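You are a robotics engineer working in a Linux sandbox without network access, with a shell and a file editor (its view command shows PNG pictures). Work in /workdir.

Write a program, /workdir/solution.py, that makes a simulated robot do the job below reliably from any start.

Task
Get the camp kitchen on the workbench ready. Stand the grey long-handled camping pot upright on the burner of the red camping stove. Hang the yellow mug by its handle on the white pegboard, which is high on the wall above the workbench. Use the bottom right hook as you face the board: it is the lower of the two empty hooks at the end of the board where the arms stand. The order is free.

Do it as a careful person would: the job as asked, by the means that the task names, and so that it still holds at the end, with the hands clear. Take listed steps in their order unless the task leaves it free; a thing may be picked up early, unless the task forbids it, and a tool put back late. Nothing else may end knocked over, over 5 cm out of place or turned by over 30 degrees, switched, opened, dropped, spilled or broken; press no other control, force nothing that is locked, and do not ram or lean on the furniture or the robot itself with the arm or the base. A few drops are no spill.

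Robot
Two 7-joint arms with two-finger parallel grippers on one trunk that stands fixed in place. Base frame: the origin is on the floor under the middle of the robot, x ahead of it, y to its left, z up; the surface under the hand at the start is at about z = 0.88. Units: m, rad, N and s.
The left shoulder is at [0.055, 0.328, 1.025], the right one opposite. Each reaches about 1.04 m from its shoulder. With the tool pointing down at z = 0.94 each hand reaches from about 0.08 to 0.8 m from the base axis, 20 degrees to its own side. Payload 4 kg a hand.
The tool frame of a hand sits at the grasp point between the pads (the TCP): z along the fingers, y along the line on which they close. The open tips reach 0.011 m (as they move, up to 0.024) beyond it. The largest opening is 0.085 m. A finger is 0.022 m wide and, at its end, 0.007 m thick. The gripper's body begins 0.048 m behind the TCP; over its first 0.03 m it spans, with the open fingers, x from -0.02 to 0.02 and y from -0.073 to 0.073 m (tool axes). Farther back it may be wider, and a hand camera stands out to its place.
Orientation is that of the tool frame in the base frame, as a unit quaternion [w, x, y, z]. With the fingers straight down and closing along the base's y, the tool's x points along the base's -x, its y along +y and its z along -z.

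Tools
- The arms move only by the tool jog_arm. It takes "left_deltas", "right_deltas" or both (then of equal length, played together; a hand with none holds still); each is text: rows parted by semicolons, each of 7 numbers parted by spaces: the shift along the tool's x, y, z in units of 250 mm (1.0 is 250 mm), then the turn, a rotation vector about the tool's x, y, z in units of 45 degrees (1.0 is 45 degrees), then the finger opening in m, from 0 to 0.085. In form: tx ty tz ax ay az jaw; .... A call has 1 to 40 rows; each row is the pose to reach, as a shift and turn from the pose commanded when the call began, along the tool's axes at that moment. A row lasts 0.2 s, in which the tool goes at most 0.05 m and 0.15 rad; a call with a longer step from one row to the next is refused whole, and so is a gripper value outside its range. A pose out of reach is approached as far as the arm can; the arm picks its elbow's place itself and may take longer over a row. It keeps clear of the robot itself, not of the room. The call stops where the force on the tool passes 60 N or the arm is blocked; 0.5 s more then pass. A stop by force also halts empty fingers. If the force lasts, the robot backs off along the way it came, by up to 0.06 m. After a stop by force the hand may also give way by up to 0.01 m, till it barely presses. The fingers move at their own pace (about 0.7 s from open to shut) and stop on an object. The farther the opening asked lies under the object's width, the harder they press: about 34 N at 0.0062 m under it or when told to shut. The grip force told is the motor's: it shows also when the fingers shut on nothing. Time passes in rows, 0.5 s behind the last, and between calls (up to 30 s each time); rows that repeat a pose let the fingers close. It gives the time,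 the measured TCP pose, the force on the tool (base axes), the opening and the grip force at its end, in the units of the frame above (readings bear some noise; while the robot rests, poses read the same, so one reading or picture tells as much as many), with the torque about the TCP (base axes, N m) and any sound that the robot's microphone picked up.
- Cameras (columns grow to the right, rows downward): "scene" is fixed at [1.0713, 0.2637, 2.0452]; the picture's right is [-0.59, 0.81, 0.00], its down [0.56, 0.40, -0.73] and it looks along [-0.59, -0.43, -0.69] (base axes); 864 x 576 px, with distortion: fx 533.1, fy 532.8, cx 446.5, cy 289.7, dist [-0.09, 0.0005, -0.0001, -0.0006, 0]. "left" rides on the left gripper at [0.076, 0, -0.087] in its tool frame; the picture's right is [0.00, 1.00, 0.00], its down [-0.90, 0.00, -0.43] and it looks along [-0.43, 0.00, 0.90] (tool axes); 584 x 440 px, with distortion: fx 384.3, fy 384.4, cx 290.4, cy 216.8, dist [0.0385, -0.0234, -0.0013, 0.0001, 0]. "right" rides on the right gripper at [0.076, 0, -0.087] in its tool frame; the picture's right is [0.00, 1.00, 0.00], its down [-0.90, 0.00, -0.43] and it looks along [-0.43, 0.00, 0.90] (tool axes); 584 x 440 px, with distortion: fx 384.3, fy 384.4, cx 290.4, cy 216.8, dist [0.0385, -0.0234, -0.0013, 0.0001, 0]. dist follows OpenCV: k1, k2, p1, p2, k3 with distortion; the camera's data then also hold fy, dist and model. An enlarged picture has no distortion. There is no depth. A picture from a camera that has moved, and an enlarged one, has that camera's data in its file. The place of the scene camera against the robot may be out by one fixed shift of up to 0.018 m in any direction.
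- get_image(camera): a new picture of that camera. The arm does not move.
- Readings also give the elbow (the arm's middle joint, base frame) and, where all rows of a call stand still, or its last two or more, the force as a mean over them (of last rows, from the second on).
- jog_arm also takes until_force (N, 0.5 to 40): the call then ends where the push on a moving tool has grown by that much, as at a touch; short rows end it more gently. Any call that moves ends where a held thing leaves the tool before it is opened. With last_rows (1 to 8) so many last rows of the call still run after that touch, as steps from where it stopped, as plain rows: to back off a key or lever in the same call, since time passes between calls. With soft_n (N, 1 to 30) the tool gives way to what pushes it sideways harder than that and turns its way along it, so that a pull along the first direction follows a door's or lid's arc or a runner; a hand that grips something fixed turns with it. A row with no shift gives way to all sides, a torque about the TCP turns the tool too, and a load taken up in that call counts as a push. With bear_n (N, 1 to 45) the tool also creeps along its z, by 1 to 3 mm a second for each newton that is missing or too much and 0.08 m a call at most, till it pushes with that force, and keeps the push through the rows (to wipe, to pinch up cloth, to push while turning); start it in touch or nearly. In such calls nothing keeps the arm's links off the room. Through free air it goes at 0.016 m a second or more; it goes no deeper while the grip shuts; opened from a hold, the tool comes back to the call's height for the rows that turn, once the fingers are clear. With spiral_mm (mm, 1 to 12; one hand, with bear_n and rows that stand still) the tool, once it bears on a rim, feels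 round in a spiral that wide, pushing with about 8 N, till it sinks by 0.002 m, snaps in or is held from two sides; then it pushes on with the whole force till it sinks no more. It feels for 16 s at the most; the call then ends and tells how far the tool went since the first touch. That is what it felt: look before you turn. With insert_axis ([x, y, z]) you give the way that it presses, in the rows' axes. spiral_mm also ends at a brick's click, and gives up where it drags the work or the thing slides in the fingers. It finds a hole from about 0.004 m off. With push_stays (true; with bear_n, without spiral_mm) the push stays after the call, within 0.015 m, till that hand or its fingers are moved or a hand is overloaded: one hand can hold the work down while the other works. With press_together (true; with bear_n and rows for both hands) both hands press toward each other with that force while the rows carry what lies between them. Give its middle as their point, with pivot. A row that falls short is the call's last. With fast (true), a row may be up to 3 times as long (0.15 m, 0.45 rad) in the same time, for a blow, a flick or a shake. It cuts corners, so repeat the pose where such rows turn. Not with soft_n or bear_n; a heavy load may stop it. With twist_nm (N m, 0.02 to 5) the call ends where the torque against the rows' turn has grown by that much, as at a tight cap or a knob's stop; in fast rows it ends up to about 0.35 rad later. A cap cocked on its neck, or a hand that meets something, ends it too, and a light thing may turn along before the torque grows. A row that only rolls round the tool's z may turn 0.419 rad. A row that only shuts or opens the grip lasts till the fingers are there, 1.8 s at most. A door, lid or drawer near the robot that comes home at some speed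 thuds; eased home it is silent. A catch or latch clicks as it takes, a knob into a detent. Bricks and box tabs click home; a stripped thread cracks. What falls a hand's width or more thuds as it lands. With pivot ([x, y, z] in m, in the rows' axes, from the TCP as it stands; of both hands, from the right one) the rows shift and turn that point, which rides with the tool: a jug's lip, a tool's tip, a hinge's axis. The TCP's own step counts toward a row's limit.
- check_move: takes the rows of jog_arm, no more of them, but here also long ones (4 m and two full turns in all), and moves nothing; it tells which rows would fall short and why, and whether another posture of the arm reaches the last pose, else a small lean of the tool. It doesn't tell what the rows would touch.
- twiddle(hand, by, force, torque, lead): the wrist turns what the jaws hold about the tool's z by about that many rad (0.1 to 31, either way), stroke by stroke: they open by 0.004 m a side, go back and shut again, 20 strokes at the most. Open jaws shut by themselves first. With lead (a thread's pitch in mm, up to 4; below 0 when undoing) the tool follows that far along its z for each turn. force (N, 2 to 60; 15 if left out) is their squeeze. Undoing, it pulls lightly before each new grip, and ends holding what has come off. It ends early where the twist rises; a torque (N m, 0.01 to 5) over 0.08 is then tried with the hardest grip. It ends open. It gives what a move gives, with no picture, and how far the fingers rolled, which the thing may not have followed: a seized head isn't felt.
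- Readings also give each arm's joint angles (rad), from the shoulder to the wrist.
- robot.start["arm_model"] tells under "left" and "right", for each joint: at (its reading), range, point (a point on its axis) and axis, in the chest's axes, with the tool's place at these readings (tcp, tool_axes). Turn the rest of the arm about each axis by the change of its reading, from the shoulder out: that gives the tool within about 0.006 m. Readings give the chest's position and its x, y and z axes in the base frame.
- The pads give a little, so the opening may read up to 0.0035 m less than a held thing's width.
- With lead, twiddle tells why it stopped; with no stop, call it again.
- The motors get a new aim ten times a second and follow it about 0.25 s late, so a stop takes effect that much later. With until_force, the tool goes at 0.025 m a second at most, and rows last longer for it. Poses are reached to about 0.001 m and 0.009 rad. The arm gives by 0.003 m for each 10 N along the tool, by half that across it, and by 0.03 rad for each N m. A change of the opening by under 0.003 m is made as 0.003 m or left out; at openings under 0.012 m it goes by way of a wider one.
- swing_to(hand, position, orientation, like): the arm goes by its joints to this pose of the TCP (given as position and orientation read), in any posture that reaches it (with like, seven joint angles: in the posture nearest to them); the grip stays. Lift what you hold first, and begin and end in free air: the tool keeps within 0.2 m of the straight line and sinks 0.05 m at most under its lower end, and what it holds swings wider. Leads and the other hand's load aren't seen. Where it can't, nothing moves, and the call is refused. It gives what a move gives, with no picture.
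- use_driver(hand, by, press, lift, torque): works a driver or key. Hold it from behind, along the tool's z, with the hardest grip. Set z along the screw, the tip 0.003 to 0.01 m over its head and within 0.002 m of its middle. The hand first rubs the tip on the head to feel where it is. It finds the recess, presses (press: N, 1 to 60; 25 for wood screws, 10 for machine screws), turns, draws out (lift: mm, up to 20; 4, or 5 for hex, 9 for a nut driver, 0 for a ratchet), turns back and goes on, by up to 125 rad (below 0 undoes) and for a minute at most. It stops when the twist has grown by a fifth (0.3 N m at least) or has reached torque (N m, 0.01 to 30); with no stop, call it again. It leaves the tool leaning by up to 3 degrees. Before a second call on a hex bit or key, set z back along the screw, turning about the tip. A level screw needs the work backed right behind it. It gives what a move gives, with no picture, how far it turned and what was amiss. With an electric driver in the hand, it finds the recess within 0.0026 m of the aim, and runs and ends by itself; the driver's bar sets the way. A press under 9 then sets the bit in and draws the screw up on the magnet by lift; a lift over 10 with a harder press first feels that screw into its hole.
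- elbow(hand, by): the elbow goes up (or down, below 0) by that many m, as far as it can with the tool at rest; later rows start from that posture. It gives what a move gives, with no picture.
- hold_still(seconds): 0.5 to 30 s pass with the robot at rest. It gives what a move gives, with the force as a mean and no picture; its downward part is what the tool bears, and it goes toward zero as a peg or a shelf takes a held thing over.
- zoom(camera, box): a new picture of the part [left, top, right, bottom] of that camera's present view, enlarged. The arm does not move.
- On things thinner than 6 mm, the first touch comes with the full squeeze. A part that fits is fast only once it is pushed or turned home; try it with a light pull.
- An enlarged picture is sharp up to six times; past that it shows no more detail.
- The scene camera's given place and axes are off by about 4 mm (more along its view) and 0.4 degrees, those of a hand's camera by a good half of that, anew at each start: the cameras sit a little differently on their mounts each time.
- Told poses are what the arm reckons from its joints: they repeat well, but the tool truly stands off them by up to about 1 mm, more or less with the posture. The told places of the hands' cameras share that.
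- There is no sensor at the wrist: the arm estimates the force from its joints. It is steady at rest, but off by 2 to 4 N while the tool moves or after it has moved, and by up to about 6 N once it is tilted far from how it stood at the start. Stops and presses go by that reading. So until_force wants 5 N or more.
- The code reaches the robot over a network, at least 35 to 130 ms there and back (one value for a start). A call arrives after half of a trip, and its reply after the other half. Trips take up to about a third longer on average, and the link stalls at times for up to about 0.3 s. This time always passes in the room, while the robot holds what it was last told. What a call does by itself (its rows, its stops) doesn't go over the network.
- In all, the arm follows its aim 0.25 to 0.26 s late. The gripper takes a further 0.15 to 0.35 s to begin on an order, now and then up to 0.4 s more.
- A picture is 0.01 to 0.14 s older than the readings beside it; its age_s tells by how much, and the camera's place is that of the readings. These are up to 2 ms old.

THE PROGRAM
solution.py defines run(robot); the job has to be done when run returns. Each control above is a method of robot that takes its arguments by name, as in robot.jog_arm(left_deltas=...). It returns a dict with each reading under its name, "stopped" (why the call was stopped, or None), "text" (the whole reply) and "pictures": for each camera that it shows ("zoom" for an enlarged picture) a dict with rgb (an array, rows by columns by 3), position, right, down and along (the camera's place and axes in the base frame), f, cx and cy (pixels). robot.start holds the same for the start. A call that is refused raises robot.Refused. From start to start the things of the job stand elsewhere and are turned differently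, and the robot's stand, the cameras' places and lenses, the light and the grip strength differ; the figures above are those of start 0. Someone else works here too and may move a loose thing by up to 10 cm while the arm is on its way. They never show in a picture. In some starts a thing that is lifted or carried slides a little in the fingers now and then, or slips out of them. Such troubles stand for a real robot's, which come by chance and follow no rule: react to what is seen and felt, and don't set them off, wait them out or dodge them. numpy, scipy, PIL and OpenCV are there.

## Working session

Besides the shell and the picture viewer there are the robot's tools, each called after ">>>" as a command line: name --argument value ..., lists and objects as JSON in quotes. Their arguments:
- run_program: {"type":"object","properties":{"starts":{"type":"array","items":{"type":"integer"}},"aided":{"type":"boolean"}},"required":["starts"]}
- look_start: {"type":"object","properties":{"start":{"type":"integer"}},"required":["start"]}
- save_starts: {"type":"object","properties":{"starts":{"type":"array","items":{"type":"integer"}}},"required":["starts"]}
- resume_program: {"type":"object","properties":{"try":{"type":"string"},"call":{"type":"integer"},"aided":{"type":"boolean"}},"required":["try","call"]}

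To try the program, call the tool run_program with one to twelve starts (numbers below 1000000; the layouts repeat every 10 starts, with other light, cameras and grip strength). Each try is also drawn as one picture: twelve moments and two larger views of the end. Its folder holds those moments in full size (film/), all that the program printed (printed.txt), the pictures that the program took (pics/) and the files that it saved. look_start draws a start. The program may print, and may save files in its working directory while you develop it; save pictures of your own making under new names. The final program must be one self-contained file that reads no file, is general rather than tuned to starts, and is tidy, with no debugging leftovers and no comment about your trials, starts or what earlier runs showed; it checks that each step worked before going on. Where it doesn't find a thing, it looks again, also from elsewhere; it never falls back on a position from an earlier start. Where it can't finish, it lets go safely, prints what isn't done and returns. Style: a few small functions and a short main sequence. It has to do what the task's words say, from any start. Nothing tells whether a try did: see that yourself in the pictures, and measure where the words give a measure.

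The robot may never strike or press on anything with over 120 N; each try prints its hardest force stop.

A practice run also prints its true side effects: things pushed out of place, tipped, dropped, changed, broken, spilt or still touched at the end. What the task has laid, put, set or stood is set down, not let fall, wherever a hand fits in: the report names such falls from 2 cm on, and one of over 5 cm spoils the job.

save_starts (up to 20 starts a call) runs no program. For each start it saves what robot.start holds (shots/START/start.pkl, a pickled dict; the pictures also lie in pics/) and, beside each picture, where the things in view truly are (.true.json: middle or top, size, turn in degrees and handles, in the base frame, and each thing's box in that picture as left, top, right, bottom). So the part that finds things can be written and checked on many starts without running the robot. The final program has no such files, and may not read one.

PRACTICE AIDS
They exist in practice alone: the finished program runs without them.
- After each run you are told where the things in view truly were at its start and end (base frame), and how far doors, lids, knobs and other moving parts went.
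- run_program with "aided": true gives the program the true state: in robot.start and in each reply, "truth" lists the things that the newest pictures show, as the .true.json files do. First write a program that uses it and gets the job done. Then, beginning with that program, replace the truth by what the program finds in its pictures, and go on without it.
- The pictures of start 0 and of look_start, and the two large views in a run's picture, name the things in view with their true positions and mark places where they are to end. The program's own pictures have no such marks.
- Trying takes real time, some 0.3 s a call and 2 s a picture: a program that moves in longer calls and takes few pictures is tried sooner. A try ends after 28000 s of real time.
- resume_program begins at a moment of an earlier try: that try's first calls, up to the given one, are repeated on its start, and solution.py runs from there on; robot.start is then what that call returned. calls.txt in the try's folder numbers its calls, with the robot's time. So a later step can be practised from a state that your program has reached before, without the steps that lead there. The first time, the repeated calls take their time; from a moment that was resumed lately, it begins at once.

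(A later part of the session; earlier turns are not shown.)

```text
go        t142 [ 0.655 -0.617  1.49 ] err 0.0012 0.002 q [-2.84 -1.4  -0.75  1.51  0.65 -0.39 -0.36] F [2.4, 3.5, 1.0] w 0.0853  pot [0.592, -0.413, 1.026] y150.0 t0 mug [0.686, -0.616, 1.509] y3.0 t87  
go        t144 [ 0.641 -0.597  1.474] err 0.0011 0.000 q [-2.78 -1.44 -0.73  1.6   0.64 -0.42 -0.34] F [1.2, 0.9, 1.6] w 0.0853  pot [0.592, -0.413, 1.026] y150.0 t0 mug [0.687, -0.616, 1.509] y-7.0 t87  
go        t146 [ 0.606 -0.551  1.435] err 0.0010 0.002 q [-2.67 -1.55 -0.68  1.81  0.65 -0.49 -0.32] F [3.2, 1.8, 1.8] w 0.0853  pot [0.592, -0.413, 1.026] y150.0 t0 mug [0.687, -0.616, 1.509] y-7.0 t87  
   snap 41 hung  pot [0.592, -0.413, 1.026] y150.0 t0 mug [0.687, -0.616, 1.509] y-7.0 t87
swing     t151 [ 0.55 -0.33  1.4 ] err 0.0006 0.006 q [-1.69 -0.7  -1.64  1.56  1.17  0.99 -0.06] F [1.6, 2.1, 0.8] w 0.0853  pot [0.592, -0.413, 1.026] y150.0 t0 mug [0.687, -0.616, 1.509] y-7.0 t87  
   snap 42 end  pot [0.592, -0.413, 1.026] y150.0 t0 mug [0.687, -0.616, 1.509] y-7.0 t87

start 28: the program ran to its end; ended at 145 s after 103 calls; force stops 0; side effects: none; picture: runs/009_start28/film.png
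truly, at the start (base frame, m): camping pot middle [0.424, -0.12, 0.923], turned 110.0 degrees; butane table stove trivet top [0.515, -0.41, 0.983], turned 180.0 degrees; mug middle [0.78, -0.139, 0.936], turned -90.0 degrees; bottom right pegboard hook top [0.632, -0.571, 1.553], turned 180.0 degrees; butane table stove knob middle [0.355, -0.271, 0.918], turned to 0.0 degrees (shut 0.0, open 180.0); butane canister middle [0.353, -0.41, 0.922], turned 180.0 degrees; butane table stove canister lock middle [0.333, -0.472, 0.936], slid to 0.0 (shut 0.0, open 0.016); butane table stove middle [0.47, -0.41, 0.931], turned 180.0 degrees; chalk drawer middle [0.384, -0.562, 1.278], slid to 0.0 (shut 0.0, open 0.105); felt pads drawer middle [0.281, -0.562, 1.278], slid to 0.0 (shut 0.0, open 0.105); eyelets drawer middle [0.384, -0.562, 1.346], slid to 0.0 (shut 0.0, open 0.105); rivets drawer middle [0.281, -0.562, 1.346], slid to 0.0 (shut 0.0, open 0.105); empty seltzer can middle [0.58, -0.16, 0.941], turned -20.0 degrees; shims drawer middle [0.178, -0.562, 1.278], slid to 0.0 (shut 0.0, open 0.105); fuses drawer middle [0.384, -0.562, 1.414], slid to 0.0 (shut 0.0, open 0.105); cotters drawer middle [0.178, -0.562, 1.346], slid to 0.0 (shut 0.0, open 0.105)
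truly, at the end (base frame, m): camping pot middle [0.541, -0.361, 1.026], turned 150.0 degrees; butane table stove trivet top [0.515, -0.41, 0.983], turned 180.0 degrees; mug middle [0.636, -0.566, 1.509], turned -171.0 degrees; bottom right pegboard hook top [0.632, -0.571, 1.553], turned 180.0 degrees; can crusher lever middle [0.731, -0.329, 1.231], turned to 88.0 degrees (shut 0.0, open 88.0); fuses drawer middle [0.384, -0.562, 1.414], slid to 0.0 (shut 0.0, open 0.105); eyelets drawer middle [0.384, -0.562, 1.346], slid to 0.0 (shut 0.0, open 0.105); screws drawer middle [0.384, -0.562, 1.482], slid to 0.0 (shut 0.0, open 0.105); chalk drawer middle [0.384, -0.562, 1.278], slid to 0.0 (shut 0.0, open 0.105); braces drawer middle [0.384, -0.562, 1.55], slid to 0.0 (shut 0.0, open 0.105); wire nuts drawer middle [0.281, -0.562, 1.414], slid to 0.0 (shut 0.0, open 0.105); small nuts drawer middle [0.384, -0.562, 1.618], slid to 0.0 (shut 0.0, open 0.105); rivets drawer middle [0.281, -0.562, 1.346], slid to 0.0 (shut 0.0, open 0.105); can crusher ram middle [0.75, -0.25, 1.108], slid to 0.115 (shut 0.0, open 0.115); anchors drawer middle [0.281, -0.562, 1.482], slid to 0.0 (shut 0.0, open 0.105); felt pads drawer middle [0.281, -0.562, 1.278], slid to 0.0 (shut 0.0, open 0.105)
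truly, parts that move: butane table stove knob turns from 0 (shut) to 180 (open) degrees: 0 at the start, 0 to 0 on the way, 0 at the end; butane table stove canister lock slides from 0 (shut) to 16 (open) mm: 0 at the start, 0 to 0 on the way, 0 at the end; chalk drawer slides from 0 (shut) to 105 (open) mm: 0 at the start, 0 to 0 on the way, 0 at the end; felt pads drawer slides from 0 (shut) to 105 (open) mm: 0 at the start, 0 to 0 on the way, 0 at the end; eyelets drawer slides from 0 (shut) to 105 (open) mm: 0 at the start, 0 to 0 on the way, 0 at the end; rivets drawer slides from 0 (shut) to 105 (open) mm: 0 at the start, 0 to 0 on the way, 0 at the end; shims drawer slides from 0 (shut) to 105 (open) mm: 0 at the start, 0 to 0 on the way, 0 at the end; fuses drawer slides from 0 (shut) to 105 (open) mm: 0 at the start, 0 to 0 on the way, 0 at the end
 snap 36 pre_hook  pot [0.541, -0.361, 1.026] y150.0 t0 mug [0.634, -0.458, 1.554] y-91.0 t90
go        t126 [ 0.607 -0.478  1.534] err 0.0003 0.007 q [-2.14 -0.49 -1.72  1.14  0.97  0.8   0.38] F [0.3, 1.3, -2.2] w 0.0796  pot [0.541, -0.361, 1.026] y150.0 t0 mug [0.634, -0.488, 1.55] y-90.0 t90 [0.017 0.015 0.025] 
go        t127 [ 0.607 -0.501  1.525] err 0.0006 0.007 q [-2.15 -0.49 -1.69  1.19  0.98  0.74  0.33] F [0.0, -0.1, -1.7] w 0.0796  pot [0.541, -0.361, 1.026] y150.0 t0 mug [0.634, -0.511, 1.541] y-91.0 t91 [0.017 0.015 0.024] 
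go        t129 [ 0.607 -0.52   1.507] err 0.0007 0.003 q [-2.15 -0.5  -1.65  1.26  1.01  0.67  0.26] F [-0.6, 0.1, -1.8] w 0.0796  pot [0.541, -0.361, 1.026] y150.0 t0 mug [0.634, -0.529, 1.523] y-91.0 t90 [0.018 0.014 0.024] 
go        t132 [ 0.607 -0.566  1.497] err 0.0010 0.005 q [-2.71 -1.4  -0.67  1.67  0.73 -0.49 -0.33] F [-0.4, 0.8, -2.4] w 0.0796  pot [0.541, -0.361, 1.026] y150.0 t0 mug [0.635, -0.566, 1.516] y-149.0 t90 [0.017 0.014 0.024] 
   snap 37 in  pot [0.541, -0.361, 1.026] y150.0 t0 mug [0.635, -0.566, 1.516] y-138.0 t90
go        t135 [ 0.607 -0.566  1.478] err 0.0122 0.008 q [-2.71 -1.42 -0.67  1.69  0.7  -0.51 -0.32] F [-1.2, 0.5, -1.3] w 0.0796  pot [0.541, -0.361, 1.026] y150.0 t0 mug [0.634, -0.567, 1.509] y-101.0 t90 [0.017 0.014 0.024] STOP stopped in row 11 (right hand): the force on the tool changed by as much as was asked; the commanded pose now lies on the row's line, as far along as the tool got
go        t136 [ 0.607 -0.567  1.49 ] err 0.0004 0.002 q [-2.71 -1.41 -0.67  1.69  0.7  -0.51 -0.32] F [-0.9, 0.9, 1.2] w 0.0852  pot [0.541, -0.361, 1.026] y150.0 t0 mug [0.636, -0.566, 1.509] y-171.0 t92  
go        t138 [ 0.592 -0.547  1.474] err 0.0011 0.002 q [-2.66 -1.45 -0.65  1.78  0.7  -0.53 -0.3 ] F [-0.1, 0.7, 1.8] w 0.0852  pot [0.541, -0.361, 1.026] y150.0 t0 mug [0.636, -0.566, 1.509] y-171.0 t92  
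go        t139 [ 0.556 -0.501  1.435] err 0.0005 0.000 q [-2.53 -1.54 -0.62  1.95  0.74 -0.56 -0.28] F [0.8, 0.2, 1.1] w 0.0852  pot [0.541, -0.361, 1.026] y150.0 t0 mug [0.636, -0.566, 1.509] y-171.0 t92  
   snap 38 hung  pot [0.541, -0.361, 1.026] y150.0 t0 mug [0.636, -0.566, 1.509] y-171.0 t92
swing     t145 [ 0.55 -0.33  1.4 ] err 0.0004 0.006 q [-1.7  -0.66 -1.69  1.55  1.21  1.04 -0.07] F [-0.2, 0.9, 0.7] w 0.0852  pot [0.541, -0.361, 1.026] y150.0 t0 mug [0.636, -0.566, 1.509] y-171.0 t92  
   snap 39 end  pot [0.541, -0.361, 1.026] y150.0 t0 mug [0.636, -0.566, 1.509] y-171.0 t92

start 29: the program ran to its end; ended at 139 s after 100 calls; force stops 0; side effects: none; picture: runs/009_start29/film.png
truly, at the start (base frame, m): camping pot middle [0.424, -0.12, 0.923], turned 110.0 degrees; butane table stove trivet top [0.515, -0.41, 0.983], turned 180.0 degrees; mug middle [0.78, -0.139, 0.936], turned -90.0 degrees; bottom right pegboard hook top [0.632, -0.571, 1.553], turned 180.0 degrees; butane table stove knob middle [0.355, -0.271, 0.918], turned to 0.0 degrees (shut 0.0, open 180.0); butane canister middle [0.353, -0.41, 0.922], turned 180.0 degrees; butane table stove canister lock middle [0.333, -0.472, 0.936], slid to 0.0 (shut 0.0, open 0.016); butane table stove middle [0.47, -0.41, 0.931], turned 180.0 degrees; chalk drawer middle [0.384, -0.562, 1.278], slid to 0.0 (shut 0.0, open 0.105); felt pads drawer middle [0.281, -0.562, 1.278], slid to 0.0 (shut 0.0, open 0.105); eyelets drawer middle [0.384, -0.562, 1.346], slid to 0.0 (shut 0.0, open 0.105); rivets drawer middle [0.281, -0.562, 1.346], slid to 0.0 (shut 0.0, open 0.105); empty seltzer can middle [0.58, -0.16, 0.941], turned -20.0 degrees; shims drawer middle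 [0.178, -0.562, 1.278], slid to 0.0 (shut 0.0, open 0.105); fuses drawer middle [0.384, -0.562, 1.414], slid to 0.0 (shut 0.0, open 0.105); cotters drawer middle [0.178, -0.562, 1.346], slid to 0.0 (shut 0.0, open 0.105)
truly, at the end (base frame, m): camping pot middle [0.542, -0.362, 1.026], turned 150.0 degrees; mug middle [0.637, -0.567, 1.509], turned -178.0 degrees; bottom right pegboard hook top [0.632, -0.571, 1.553], turned 180.0 degrees; can crusher lever middle [0.731, -0.329, 1.231], turned to 88.0 degrees (shut 0.0, open 88.0); fuses drawer middle [0.384, -0.562, 1.414], slid to 0.0 (shut 0.0, open 0.105); eyelets drawer middle [0.384, -0.562, 1.346], slid to 0.0 (shut 0.0, open 0.105); screws drawer middle [0.384, -0.562, 1.482], slid to 0.0 (shut 0.0, open 0.105); chalk drawer middle [0.384, -0.562, 1.278], slid to 0.0 (shut 0.0, open 0.105); braces drawer middle [0.384, -0.562, 1.55], slid to 0.0 (shut 0.0, open 0.105); wire nuts drawer middle [0.281, -0.562, 1.414], slid to 0.0 (shut 0.0, open 0.105); small nuts drawer middle [0.384, -0.562, 1.618], slid to 0.0 (shut 0.0, open 0.105); rivets drawer middle [0.281, -0.562, 1.346], slid to 0.0 (shut 0.0, open 0.105); can crusher ram middle [0.75, -0.25, 1.108], slid to 0.115 (shut 0.0, open 0.115); anchors drawer middle [0.281, -0.562, 1.482], slid to 0.0 (shut 0.0, open 0.105); felt pads drawer middle [0.281, -0.562, 1.278], slid to 0.0 (shut 0.0, open 0.105); knobs drawer middle [0.281, -0.562, 1.55], slid to 0.0 (shut 0.0, open 0.105)
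truly, parts that move: butane table stove knob turns from 0 (shut) to 180 (open) degrees: 0 at the start, 0 to 0 on the way, 0 at the end; butane table stove canister lock slides from 0 (shut) to 16 (open) mm: 0 at the start, 0 to 0 on the way, 0 at the end; chalk drawer slides from 0 (shut) to 105 (open) mm: 0 at the start, 0 to 0 on the way, 0 at the end; felt pads drawer slides from 0 (shut) to 105 (open) mm: 0 at the start, 0 to 0 on the way, 0 at the end; eyelets drawer slides from 0 (shut) to 105 (open) mm: 0 at the start, 0 to 0 on the way, 0 at the end; rivets drawer slides from 0 (shut) to 105 (open) mm: 0 at the start, 0 to 0 on the way, 0 at the end; shims drawer slides from 0 (shut) to 105 (open) mm: 0 at the start, 0 to 0 on the way, 0 at the end; fuses drawer slides from 0 (shut) to 105 (open) mm: 0 at the start, 0 to 0 on the way, 0 at the end
 
   snap 34 pre_hook  pot [0.542, -0.362, 1.026] y150.0 t0 mug [0.635, -0.458, 1.554] y-90.0 t90
go        t120 [ 0.607 -0.478  1.534] err 0.0008 0.005 q [-2.14 -0.49 -1.72  1.13  0.96  0.81  0.39] F [1.1, -0.9, -0.8] w 0.0799  pot [0.542, -0.362, 1.026] y150.0 t0 mug [0.635, -0.487, 1.549] y-89.0 t89 [0.018 0.015 0.024] 
go        t122 [ 0.607 -0.501  1.525] err 0.0005 0.005 q [-2.15 -0.48 -1.7   1.19  0.98  0.74  0.35] F [2.6, -1.2, -1.3] w 0.0799  pot [0.542, -0.362, 1.026] y150.0 t0 mug [0.635, -0.511, 1.54] y-89.0 t89 [0.018 0.014 0.025] 
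go        t124 [ 0.607 -0.52   1.507] err 0.0007 0.004 q [-2.15 -0.5  -1.65  1.26  1.01  0.66  0.26] F [3.9, 0.4, 0.4] w 0.0799  pot [0.542, -0.362, 1.026] y150.0 t0 mug [0.635, -0.529, 1.523] y-90.0 t90 [0.018 0.014 0.024] 
go        t127 [ 0.607 -0.566  1.497] err 0.0004 0.004 q [-2.72 -1.41 -0.65  1.67  0.73 -0.51 -0.35] F [2.2, -2.6, -0.9] w 0.0799  pot [0.542, -0.362, 1.026] y150.0 t0 mug [0.636, -0.566, 1.516] y-40.0 t90 [0.019 0.014 0.025] 
   snap 35 in  pot [0.542, -0.362, 1.026] y150.0 t0 mug [0.636, -0.566, 1.516] y-40.0 t90
go        t130 [ 0.607 -0.566  1.478] err 0.0123 0.002 q [-2.71 -1.42 -0.66  1.68  0.72 -0.5  -0.35] F [1.0, -3.0, 0.4] w 0.0799  pot [0.542, -0.362, 1.026] y150.0 t0 mug [0.636, -0.566, 1.509] y-73.0 t90 [0.019 0.014 0.025] STOP stopped in row 11 (right hand): the force on the tool changed by as much as was asked; the commanded pose now lies on the row's line, as far along as the tool got
go        t131 [ 0.607 -0.566  1.49 ] err 0.0002 0.002 q [-2.71 -1.42 -0.66  1.68  0.72 -0.5  -0.35] F [0.2, -2.5, 2.4] w 0.0852  pot [0.542, -0.362, 1.026] y150.0 t0 mug [0.637, -0.567, 1.509] y-178.0 t91  
go        t133 [ 0.592 -0.546  1.474] err 0.0006 0.002 q [-2.66 -1.46 -0.65  1.77  0.72 -0.52 -0.32] F [2.0, -1.1, 2.1] w 0.0852  pot [0.542, -0.362, 1.026] y150.0 t0 mug [0.637, -0.567, 1.509] y-178.0 t91  
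go        t134 [ 0.557 -0.5    1.435] err 0.0004 0.000 q [-2.53 -1.55 -0.61  1.95  0.76 -0.55 -0.3 ] F [0.9, -2.2, 4.0] w 0.0852  pot [0.542, -0.362, 1.026] y150.0 t0 mug [0.637, -0.567, 1.509] y-178.0 t91  
   snap 36 hung  pot [0.542, -0.362, 1.026] y150.0 t0 mug [0.637, -0.567, 1.509] y-178.0 t91
swing     t139 [ 0.55 -0.33  1.4 ] err 0.0007 0.005 q [-1.69 -0.7  -1.64  1.56  1.18  1.   -0.06] F [1.7, -1.7, 1.4] w 0.0852  pot [0.542, -0.362, 1.026] y150.0 t0 mug [0.637, -0.567, 1.509] y-178.0 t91  
   snap 37 end  pot [0.542, -0.362, 1.026] y150.0 t0 mug [0.637, -0.567, 1.509] y-178.0 t91

start 33: the program ran to its end; ended at 98 s after 71 calls; force stops 0; side effects: bench can was pushed out of place; picture: runs/009_start33/film.png
truly, at the start (base frame, m): camping pot middle [0.474, -0.12, 0.923], turned 110.0 degrees; butane table stove trivet top [0.565, -0.41, 0.983], turned 180.0 degrees; mug middle [0.83, -0.139, 0.936], turned -90.0 degrees; bottom right pegboard hook top [0.682, -0.571, 1.553], turned 180.0 degrees; butane table stove knob middle [0.405, -0.271, 0.918], turned to 0.0 degrees (shut 0.0, open 180.0); butane canister middle [0.403, -0.41, 0.922], turned 180.0 degrees; butane table stove canister lock middle [0.383, -0.472, 0.936], slid to 0.0 (shut 0.0, open 0.016); felt pads drawer middle [0.331, -0.562, 1.278], slid to 0.0 (shut 0.0, open 0.105); chalk drawer middle [0.434, -0.562, 1.278], slid to 0.0 (shut 0.0, open 0.105); butane table stove middle [0.52, -0.41, 0.931], turned 180.0 degrees; shims drawer middle [0.228, -0.562, 1.278], slid to 0.0 (shut 0.0, open 0.105); rivets drawer middle [0.331, -0.562, 1.346], slid to 0.0 (shut 0.0, open 0.105); eyelets drawer middle [0.434, -0.562, 1.346], slid to 0.0 (shut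 0.0, open 0.105); cotters drawer middle [0.228, -0.562, 1.346], slid to 0.0 (shut 0.0, open 0.105); empty seltzer can middle [0.63, -0.16, 0.941], turned -20.0 degrees; wire nuts drawer middle [0.331, -0.562, 1.414], slid to 0.0 (shut 0.0, open 0.105)
truly, at the end (base frame, m): camping pot middle [0.591, -0.361, 1.026], turned 150.0 degrees; mug middle [0.785, -0.072, 0.919], turned -79.0 degrees; bottom right pegboard hook top [0.682, -0.571, 1.553], turned 180.0 degrees; butane table stove knob middle [0.405, -0.271, 0.918], turned to 0.0 degrees (shut 0.0, open 180.0); empty seltzer can middle [0.532, -0.132, 0.912], turned 55.0 degrees; empty seltzer can middle [0.629, -0.161, 0.941], turned -20.0 degrees; butane canister middle [0.403, -0.41, 0.922], turned 180.0 degrees; butane table stove middle [0.52, -0.41, 0.931], turned 180.0 degrees; butane table stove canister lock middle [0.383, -0.472, 0.936], slid to 0.0 (shut 0.0, open 0.016); can crusher ram middle [0.8, -0.25, 1.108], slid to 0.115 (shut 0.0, open 0.115)
truly, parts that move: butane table stove knob turns from 0 (shut) to 180 (open) degrees: 0 at the start, 0 to 0 on the way, 0 at the end; butane table stove canister lock slides from 0 (shut) to 16 (open) mm: 0 at the start, 0 to 0 on the way, 0 at the end; felt pads drawer slides from 0 (shut) to 105 (open) mm: 0 at the start, 0 to 0 on the way, 0 at the end; chalk drawer slides from 0 (shut) to 105 (open) mm: 0 at the start, 0 to 0 on the way, 0 at the end; shims drawer slides from 0 (shut) to 105 (open) mm: 0 at the start, 0 to 0 on the way, 0 at the end; rivets drawer slides from 0 (shut) to 105 (open) mm: 0 at the start, 0 to 0 on the way, 0 at the end; eyelets drawer slides from 0 (shut) to 105 (open) mm: 0 at the start, 0 to 0 on the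 way, 0 at the end; cotters drawer slides from 0 (shut) to 105 (open) mm: 0 at the start, 0 to 0 on the way, 0 at the end
.591, -0.361, 1.026] y150.0 t0 mug [0.831, -0.138, 0.956] y-90.0 t0 [-0.012  0.014  0.027] 
   snap 23 mug_lift  pot [0.591, -0.361, 1.026] y150.0 t0 mug [0.831, -0.138, 0.956] y-90.0 t0
go        t81 [ 0.78  -0.12   1.123] err 0.0004 0.005 q [-2.39 -1.01 -2.13  0.47 -0.1   1.37 -1.01] F [0.3, 3.0, -4.2] w 0.0794  pot [0.591, -0.361, 1.026] y150.0 t0 mug [0.78, -0.139, 1.096] y-90.0 t0 [-0.012  0.015  0.027] 
   snap 24 mug_up  pot [0.591, -0.361, 1.026] y150.0 t0 mug [0.781, -0.139, 1.095] y-90.0 t0
carry     t84 [ 0.619 -0.139  1.119] err 0.0785 0.112 q [-1.95 -0.8  -1.86  1.18 -0.23  0.91 -0.67] F [0.9, 1.9, 0.8] w 0.0604  pot [0.591, -0.361, 1.026] y150.0 t0 mug [0.784, -0.065, 0.927] y-69.0 t89  STOP stopped (right hand): the held thing left the tool; the commanded pose is now the measured one
carry     t88 [ 0.459 -0.158  1.115] err 0.0007 0.004 q [-0.97 -0.61 -0.99  2.12 -0.87  0.58  0.48] F [-0.1, 4.3, 0.8] w 0.0  pot [0.591, -0.361, 1.026] y150.0 t0 mug [0.785, -0.072, 0.919] y-79.0 t89  
   snap 25 mug_carried  pot [0.591, -0.361, 1.026] y150.0 t0 mug [0.785, -0.072, 0.919] y-79.0 t89
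go        t90 [ 0.459 -0.158  0.967] err 0.0011 0.009 q [-1.7  -0.25 -2.22  2.44 -0.73 -0.3   0.26] F [1.8, 2.8, 0.9] w 0.0  pot [0.591, -0.361, 1.026] y150.0 t0 mug [0.785, -0.072, 0.919] y-79.0 t89  
   snap 26 mug_over  pot [0.591, -0.361, 1.026] y150.0 t0 mug [0.785, -0.072, 0.919] y-79.0 t89
go        t93 [ 0.459 -0.158  0.943] err 0.0007 0.006 q [-1.88 -0.31 -2.4   2.49 -0.52 -0.41  0.02] F [1.2, 1.3, 1.7] w 0.0  pot [0.591, -0.361, 1.026] y150.0 t0 mug [0.785, -0.072, 0.919] y-79.0 t89  
go        t95 [ 0.458 -0.158  0.943] err 0.0002 0.002 q [-1.88 -0.31 -2.4   2.49 -0.52 -0.41  0.02] F [1.5, 2.1, 1.4] w 0.0847  pot [0.591, -0.361, 1.026] y150.0 t0 mug [0.785, -0.072, 0.919] y-79.0 t89  
go        t98 [ 0.409 -0.163  0.997] err 0.0009 0.002 q [-1.05 -0.04 -1.84  2.48 -1.43 -0.5   0.88] F [-0.4, 2.6, 2.6] w 0.0847  pot [0.591, -0.361, 1.026] y150.0 t0 mug [0.785, -0.072, 0.919] y-79.0 t89  
   snap 27 mug_put  pot [0.591, -0.361, 1.026] y150.0 t0 mug [0.785, -0.072, 0.919] y-79.0 t89
FAILED mug tilted: {'name': 'mug', 'centre': [0.785, -0.072, 0.919], 'size': [0.119, 0.08, 0.095], 'yaw': -79.0, 'tilt': 89, 'foot_top_z': [0.878, 0.961], 'handles': [[0.801, -0.123, 0.918]]}
   snap 28 fail_scene  pot [0.591, -0.361, 1.026] y150.0 t0 mug [0.785, -0.072, 0.919] y-79.0 t89
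   snap 29 fail  pot [0.591, -0.361, 1.026] y150.0 t0 mug [0.785, -0.072, 0.919] y-79.0 t89

start 37: the program ran to its end; ended at 149 s after 111 calls; force stops 0; side effects: bench can on the floor; bench can was pushed out of place; picture: runs/009_start37/film.png
truly, at the start (base frame, m): camping pot middle [0.474, -0.17, 0.923], turned 110.0 degrees; butane table stove trivet top [0.565, -0.46, 0.983], turned 180.0 degrees; mug middle [0.83, -0.189, 0.936], turned -90.0 degrees; bottom right pegboard hook top [0.682, -0.621, 1.553], turned 180.0 degrees; butane table stove knob middle [0.405, -0.321, 0.918], turned to 0.0 degrees (shut 0.0, open 180.0); butane canister middle [0.403, -0.46, 0.922], turned 180.0 degrees; butane table stove canister lock middle [0.383, -0.522, 0.936], slid to 0.0 (shut 0.0, open 0.016); butane table stove middle [0.52, -0.46, 0.931], turned 180.0 degrees; felt pads drawer middle [0.331, -0.612, 1.278], slid to 0.0 (shut 0.0, open 0.105); chalk drawer middle [0.434, -0.612, 1.278], slid to 0.0 (shut 0.0, open 0.105); empty seltzer can middle [0.63, -0.21, 0.941], turned -20.0 degrees; shims drawer middle [0.228, -0.612, 1.278], slid to 0.0 (shut 0.0, open 0.105); rivets drawer middle [0.331, -0.612, 1.346], slid to 0.0 (shut 0.0, open 0.105); eyelets drawer middle [0.434, -0.612, 1.346], slid to 0.0 (shut 0.0, open 0.105); empty seltzer can middle [0.63, -0.13, 0.941], turned -90.0 degrees; cotters drawer middle [0.228, -0.612, 1.346], slid to 0.0 (shut 0.0, open 0.105)
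truly, at the end (base frame, m): camping pot middle [0.592, -0.412, 1.026], turned 150.0 degrees; butane table stove trivet top [0.565, -0.46, 0.983], turned 180.0 degrees; mug middle [0.687, -0.613, 1.509], turned -21.0 degrees; bottom right pegboard hook top [0.682, -0.621, 1.553], turned 180.0 degrees; can crusher lever middle [0.781, -0.379, 1.231], turned to 88.0 degrees (shut 0.0, open 88.0); fuses drawer middle [0.434, -0.612, 1.414], slid to 0.0 (shut 0.0, open 0.105); eyelets drawer middle [0.434, -0.612, 1.346], slid to 0.0 (shut 0.0, open 0.105); screws drawer middle [0.434, -0.612, 1.482], slid to 0.0 (shut 0.0, open 0.105); chalk drawer middle [0.434, -0.612, 1.278], slid to 0.0 (shut 0.0, open 0.105); braces drawer middle [0.434, -0.612, 1.55], slid to 0.0 (shut 0.0, open 0.105); wire nuts drawer middle [0.331, -0.612, 1.414], slid to 0.0 (shut 0.0, open 0.105); rivets drawer middle [0.331, -0.612, 1.346], slid to 0.0 (shut 0.0, open 0.105); anchors drawer middle [0.331, -0.612, 1.482], slid to 0.0 (shut 0.0, open 0.105); small nuts drawer middle [0.434, -0.612, 1.618], slid to 0.0 (shut 0.0, open 0.105); felt pads drawer middle [0.331, -0.612, 1.278], slid to 0.0 (shut 0.0, open 0.105); can crusher ram middle [0.8, -0.3, 1.108], slid to 0.115 (shut 0.0, open 0.115)
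truly, parts that move: butane table stove knob turns from 0 (shut) to 180 (open) degrees: 0 at the start, 0 to 0 on the way, 0 at the end; butane table stove canister lock slides from 0 (shut) to 16 (open) mm: 0 at the start, 0 to 0 on the way, 0 at the end; felt pads drawer slides from 0 (shut) to 105 (open) mm: 0 at the start, 0 to 0 on the way, 0 at the end; chalk drawer slides from 0 (shut) to 105 (open) mm: 0 at the start, 0 to 0 on the way, 0 at the end; shims drawer slides from 0 (shut) to 105 (open) mm: 0 at the start, 0 to 0 on the way, 0 at the end; rivets drawer slides from 0 (shut) to 105 (open) mm: 0 at the start, 0 to 0 on the way, 0 at the end; eyelets drawer slides from 0 (shut) to 105 (open) mm: 0 at the start, 0 to 0 on the way, 0 at the end; cotters drawer slides from 0 (shut) to 105 (open) mm: 0 at the start, 0 to 0 on the way, 0 at the end
0.022] 
   snap 39 pre_hook  pot [0.592, -0.412, 1.026] y150.0 t0 mug [0.687, -0.505, 1.553] y-86.0 t89
go        t131 [ 0.657 -0.528  1.534] err 0.0006 0.006 q [-2.44 -0.53 -1.87  1.    0.85  0.73  0.45] F [-0.7, -1.3, 3.1] w 0.0792  pot [0.592, -0.412, 1.026] y150.0 t0 mug [0.687, -0.534, 1.548] y-86.0 t89 [0.022 0.014 0.022] 
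go        t133 [ 0.657 -0.551  1.525] err 0.0007 0.007 q [-2.46 -0.53 -1.85  1.04  0.86  0.66  0.42] F [-1.5, -0.6, 2.4] w 0.0792  pot [0.592, -0.412, 1.026] y150.0 t0 mug [0.688, -0.557, 1.54] y-86.0 t89 [0.022 0.014 0.023] 
go        t135 [ 0.657 -0.57   1.507] err 0.0012 0.001 q [-2.46 -0.54 -1.82  1.12  0.91  0.59  0.33] F [-1.6, -1.1, 1.3] w 0.0792  pot [0.592, -0.412, 1.026] y150.0 t0 mug [0.687, -0.575, 1.521] y-86.0 t89 [0.022 0.013 0.022] 
go        t137 [ 0.657 -0.616  1.497] err 0.0004 0.004 q [-2.84 -1.39 -0.74  1.49  0.67 -0.39 -0.37] F [-1.9, 0.8, 2.4] w 0.0792  pot [0.592, -0.412, 1.026] y150.0 t0 mug [0.687, -0.614, 1.514] y42.0 t88 [0.021 0.014 0.023] 
   snap 40 in  pot [0.592, -0.412, 1.026] y150.0 t0 mug [0.687, -0.614, 1.513] y41.0 t88
go        t139 [ 0.657 -0.616  1.478] err 0.0150 0.002 q [-2.83 -1.4  -0.74  1.5   0.67 -0.39 -0.37] F [0.0, -1.7, 3.8] w 0.0792  pot [0.592, -0.412, 1.026] y150.0 t0 mug [0.686, -0.614, 1.509] y39.0 t88 [0.021 0.014 0.022] STOP stopped in row 7 (right hand): the force on the tool changed by as much as was asked; the commanded pose now lies on the row's line, as far along as the tool got
go        t140 [ 0.657 -0.616  1.493] err 0.0001 0.003 q [-2.83 -1.39 -0.75  1.5   0.66 -0.39 -0.37] F [0.6, -2.0, 5.7] w 0.0851  pot [0.592, -0.412, 1.026] y150.0 t0 mug [0.687, -0.613, 1.509] y-11.0 t89  
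go        t142 [ 0.642 -0.596  1.476] err 0.0004 0.002 q [-2.78 -1.44 -0.73  1.59  0.65 -0.43 -0.34] F [-1.5, -2.1, 4.3] w 0.0851  pot [0.592, -0.412, 1.026] y150.0 t0 mug [0.687, -0.613, 1.509] y-21.0 t89  
go        t144 [ 0.607 -0.55   1.437] err 0.0011 0.003 q [-2.66 -1.54 -0.69  1.8   0.66 -0.48 -0.32] F [-0.3, -1.0, 3.5] w 0.0851  pot [0.592, -0.412, 1.026] y150.0 t0 mug [0.687, -0.613, 1.509] y-21.0 t89  
   snap 41 hung  pot [0.592, -0.412, 1.026] y150.0 t0 mug [0.687, -0.613, 1.509] y-21.0 t89
swing     t148 [ 0.55 -0.33  1.4 ] err 0.0006 0.003 q [-1.7  -0.69 -1.64  1.55  1.17  1.   -0.05] F [-1.1, -2.9, 3.0] w 0.0851  pot [0.592, -0.412, 1.026] y150.0 t0 mug [0.687, -0.613, 1.509] y-21.0 t89  
   snap 42 end  pot [0.592, -0.412, 1.026] y150.0 t0 mug [0.687, -0.613, 1.509] y-21.0 t89
```

```bash
cd /workdir; for d in runs/009_*; do echo == $d; grep -E "MOVED|SLIPPED|FAILED|REFUSED|NO POST|left the tool|blocked" $d/printed.txt | cut -c1-300; grep -E "snap .* end" $d/printed.txt; done
```

```text
== runs/009_start20
REFUSED it found no way there; nothing moved
REFUSED it found no way there; nothing moved
MOVED
NO POSTURE
   snap 39 end  pot [0.542, -0.362, 1.026] y150.0 t0 mug [0.636, -0.567, 1.509] y-173.0 t92
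== runs/009_start21
REFUSED it found no way there; nothing moved
REFUSED it found no way there; nothing moved
NO POSTURE
   snap 37 end  pot [0.544, -0.362, 1.026] y150.0 t0 mug [0.636, -0.566, 1.509] y-170.0 t91
== runs/009_start22
REFUSED it found no way there; nothing moved
REFUSED it found no way there; nothing moved
go        t116 [ 0.407 -0.209  1.095] err 0.0010 0.007 q [-1.84 -0.85 -2.01  1.3   0.23  1.78  1.28] F [-1.5, -1.8, 0.0] w 0.0595  pot [0.542, -0.411, 1.026] y150.0 t0 mug [0.411, -0.269, 0.927] y-55.0 t43  STOP stopped in row 4 (right hand): the held thing left the tool; the commanded pose is now t
   snap 37 end  pot [0.542, -0.411, 1.026] y150.0 t0 mug [0.405, -0.277, 0.924] y-43.0 t55
== runs/009_start23
REFUSED it found no way there; nothing moved
REFUSED it found no way there; nothing moved
carry     t83 [ 0.62  -0.139  1.12 ] err 0.1622 0.392 q [-2.39 -1.01 -2.14  0.48 -0.09  1.36 -1.02] F [1.7, -0.9, 0.7] w 0.0304  pot [0.592, -0.361, 1.026] y150.0 t0 mug [0.633, -0.156, 0.938] y-24.0 t89  STOP stopped (right hand): the held thing left the tool; the commanded pose is now the measured
FAILED mug tilted: {'name': 'mug', 'centre': [0.713, -0.213, 0.913], 'size': [0.119, 0.08, 0.095], 'yaw': -34.0, 'tilt': 89, 'foot_top_z': [0.852, 0.974], 'handles': [[0.749, -0.245, 0.893]]}
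== runs/009_start24
REFUSED it found no way there; nothing moved
REFUSED it found no way there; nothing moved
MOVED
NO POSTURE
   snap 39 end  pot [0.543, -0.362, 1.026] y150.0 t0 mug [0.636, -0.568, 1.509] y-179.0 t92
== runs/009_start25
REFUSED it found no way there; nothing moved
REFUSED it found no way there; nothing moved
   snap 37 end  pot [0.592, -0.461, 1.026] y150.0 t0 mug [0.685, -0.668, 1.509] y-173.0 t92
== runs/009_start26
REFUSED it found no way there; nothing moved
REFUSED it found no way there; nothing moved
NO POSTURE
   snap 37 end  pot [0.542, -0.362, 1.026] y150.0 t0 mug [0.636, -0.566, 1.509] y-173.0 t92
== runs/009_start27
lift      t27 [ 0.462 -0.132  1.086] err 0.0377 0.003 q [-1.96 -0.71 -1.65  1.41 -0.71  1.64 -0.37] F [0.8, 1.2, -3.2] w 0.0  pot [0.476, -0.156, 0.923] y114.0 t0 mug [0.83, -0.189, 0.936] y-90.0 t0  STOP stopped in row 5 (right hand): the held thing left the tool; the commanded pose is now the meas
SLIPPED
REFUSED it found no way there; nothing moved
REFUSED it found no way there; nothing moved
   snap 42 end  pot [0.592, -0.413, 1.026] y150.0 t0 mug [0.687, -0.616, 1.509] y-7.0 t87
== runs/009_start28
REFUSED it found no way there; nothing moved
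REFUSED it found no way there; nothing moved
MOVED
NO POSTURE
   snap 39 end  pot [0.541, -0.361, 1.026] y150.0 t0 mug [0.636, -0.566, 1.509] y-171.0 t92
== runs/009_start29
REFUSED it found no way there; nothing moved
REFUSED it found no way there; nothing moved
NO POSTURE
   snap 37 end  pot [0.542, -0.362, 1.026] y150.0 t0 mug [0.637, -0.567, 1.509] y-178.0 t91
== runs/009_start33
REFUSED it found no way there; nothing moved
REFUSED it found no way there; nothing moved
carry     t84 [ 0.619 -0.139  1.119] err 0.0785 0.112 q [-1.95 -0.8  -1.86  1.18 -0.23  0.91 -0.67] F [0.9, 1.9, 0.8] w 0.0604  pot [0.591, -0.361, 1.026] y150.0 t0 mug [0.784, -0.065, 0.927] y-69.0 t89  STOP stopped (right hand): the held thing left the tool; the commanded pose is now the measured 
FAILED mug tilted: {'name': 'mug', 'centre': [0.785, -0.072, 0.919], 'size': [0.119, 0.08, 0.095], 'yaw': -79.0, 'tilt': 89, 'foot_top_z': [0.878, 0.961], 'handles': [[0.801, -0.123, 0.918]]}
== runs/009_start37
lift      t27 [ 0.462 -0.132  1.086] err 0.0016 0.006 q [-1.99 -0.68 -1.64  1.3  -0.7   1.74 -0.41] F [1.3, -0.5, 0.9] w 0.0  pot [0.499, -0.154, 0.923] y102.0 t0 mug [0.83, -0.189, 0.936] y-90.0 t0  STOP stopped in row 6 (right hand): the held thing left the tool; the commanded pose is now the meas
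SLIPPED
REFUSED it found no way there; nothing moved
REFUSED it found no way there; nothing moved
NO POSTURE
   snap 42 end  pot [0.592, -0.412, 1.026] y150.0 t0 mug [0.687, -0.613, 1.509] y-21.0 t89
```

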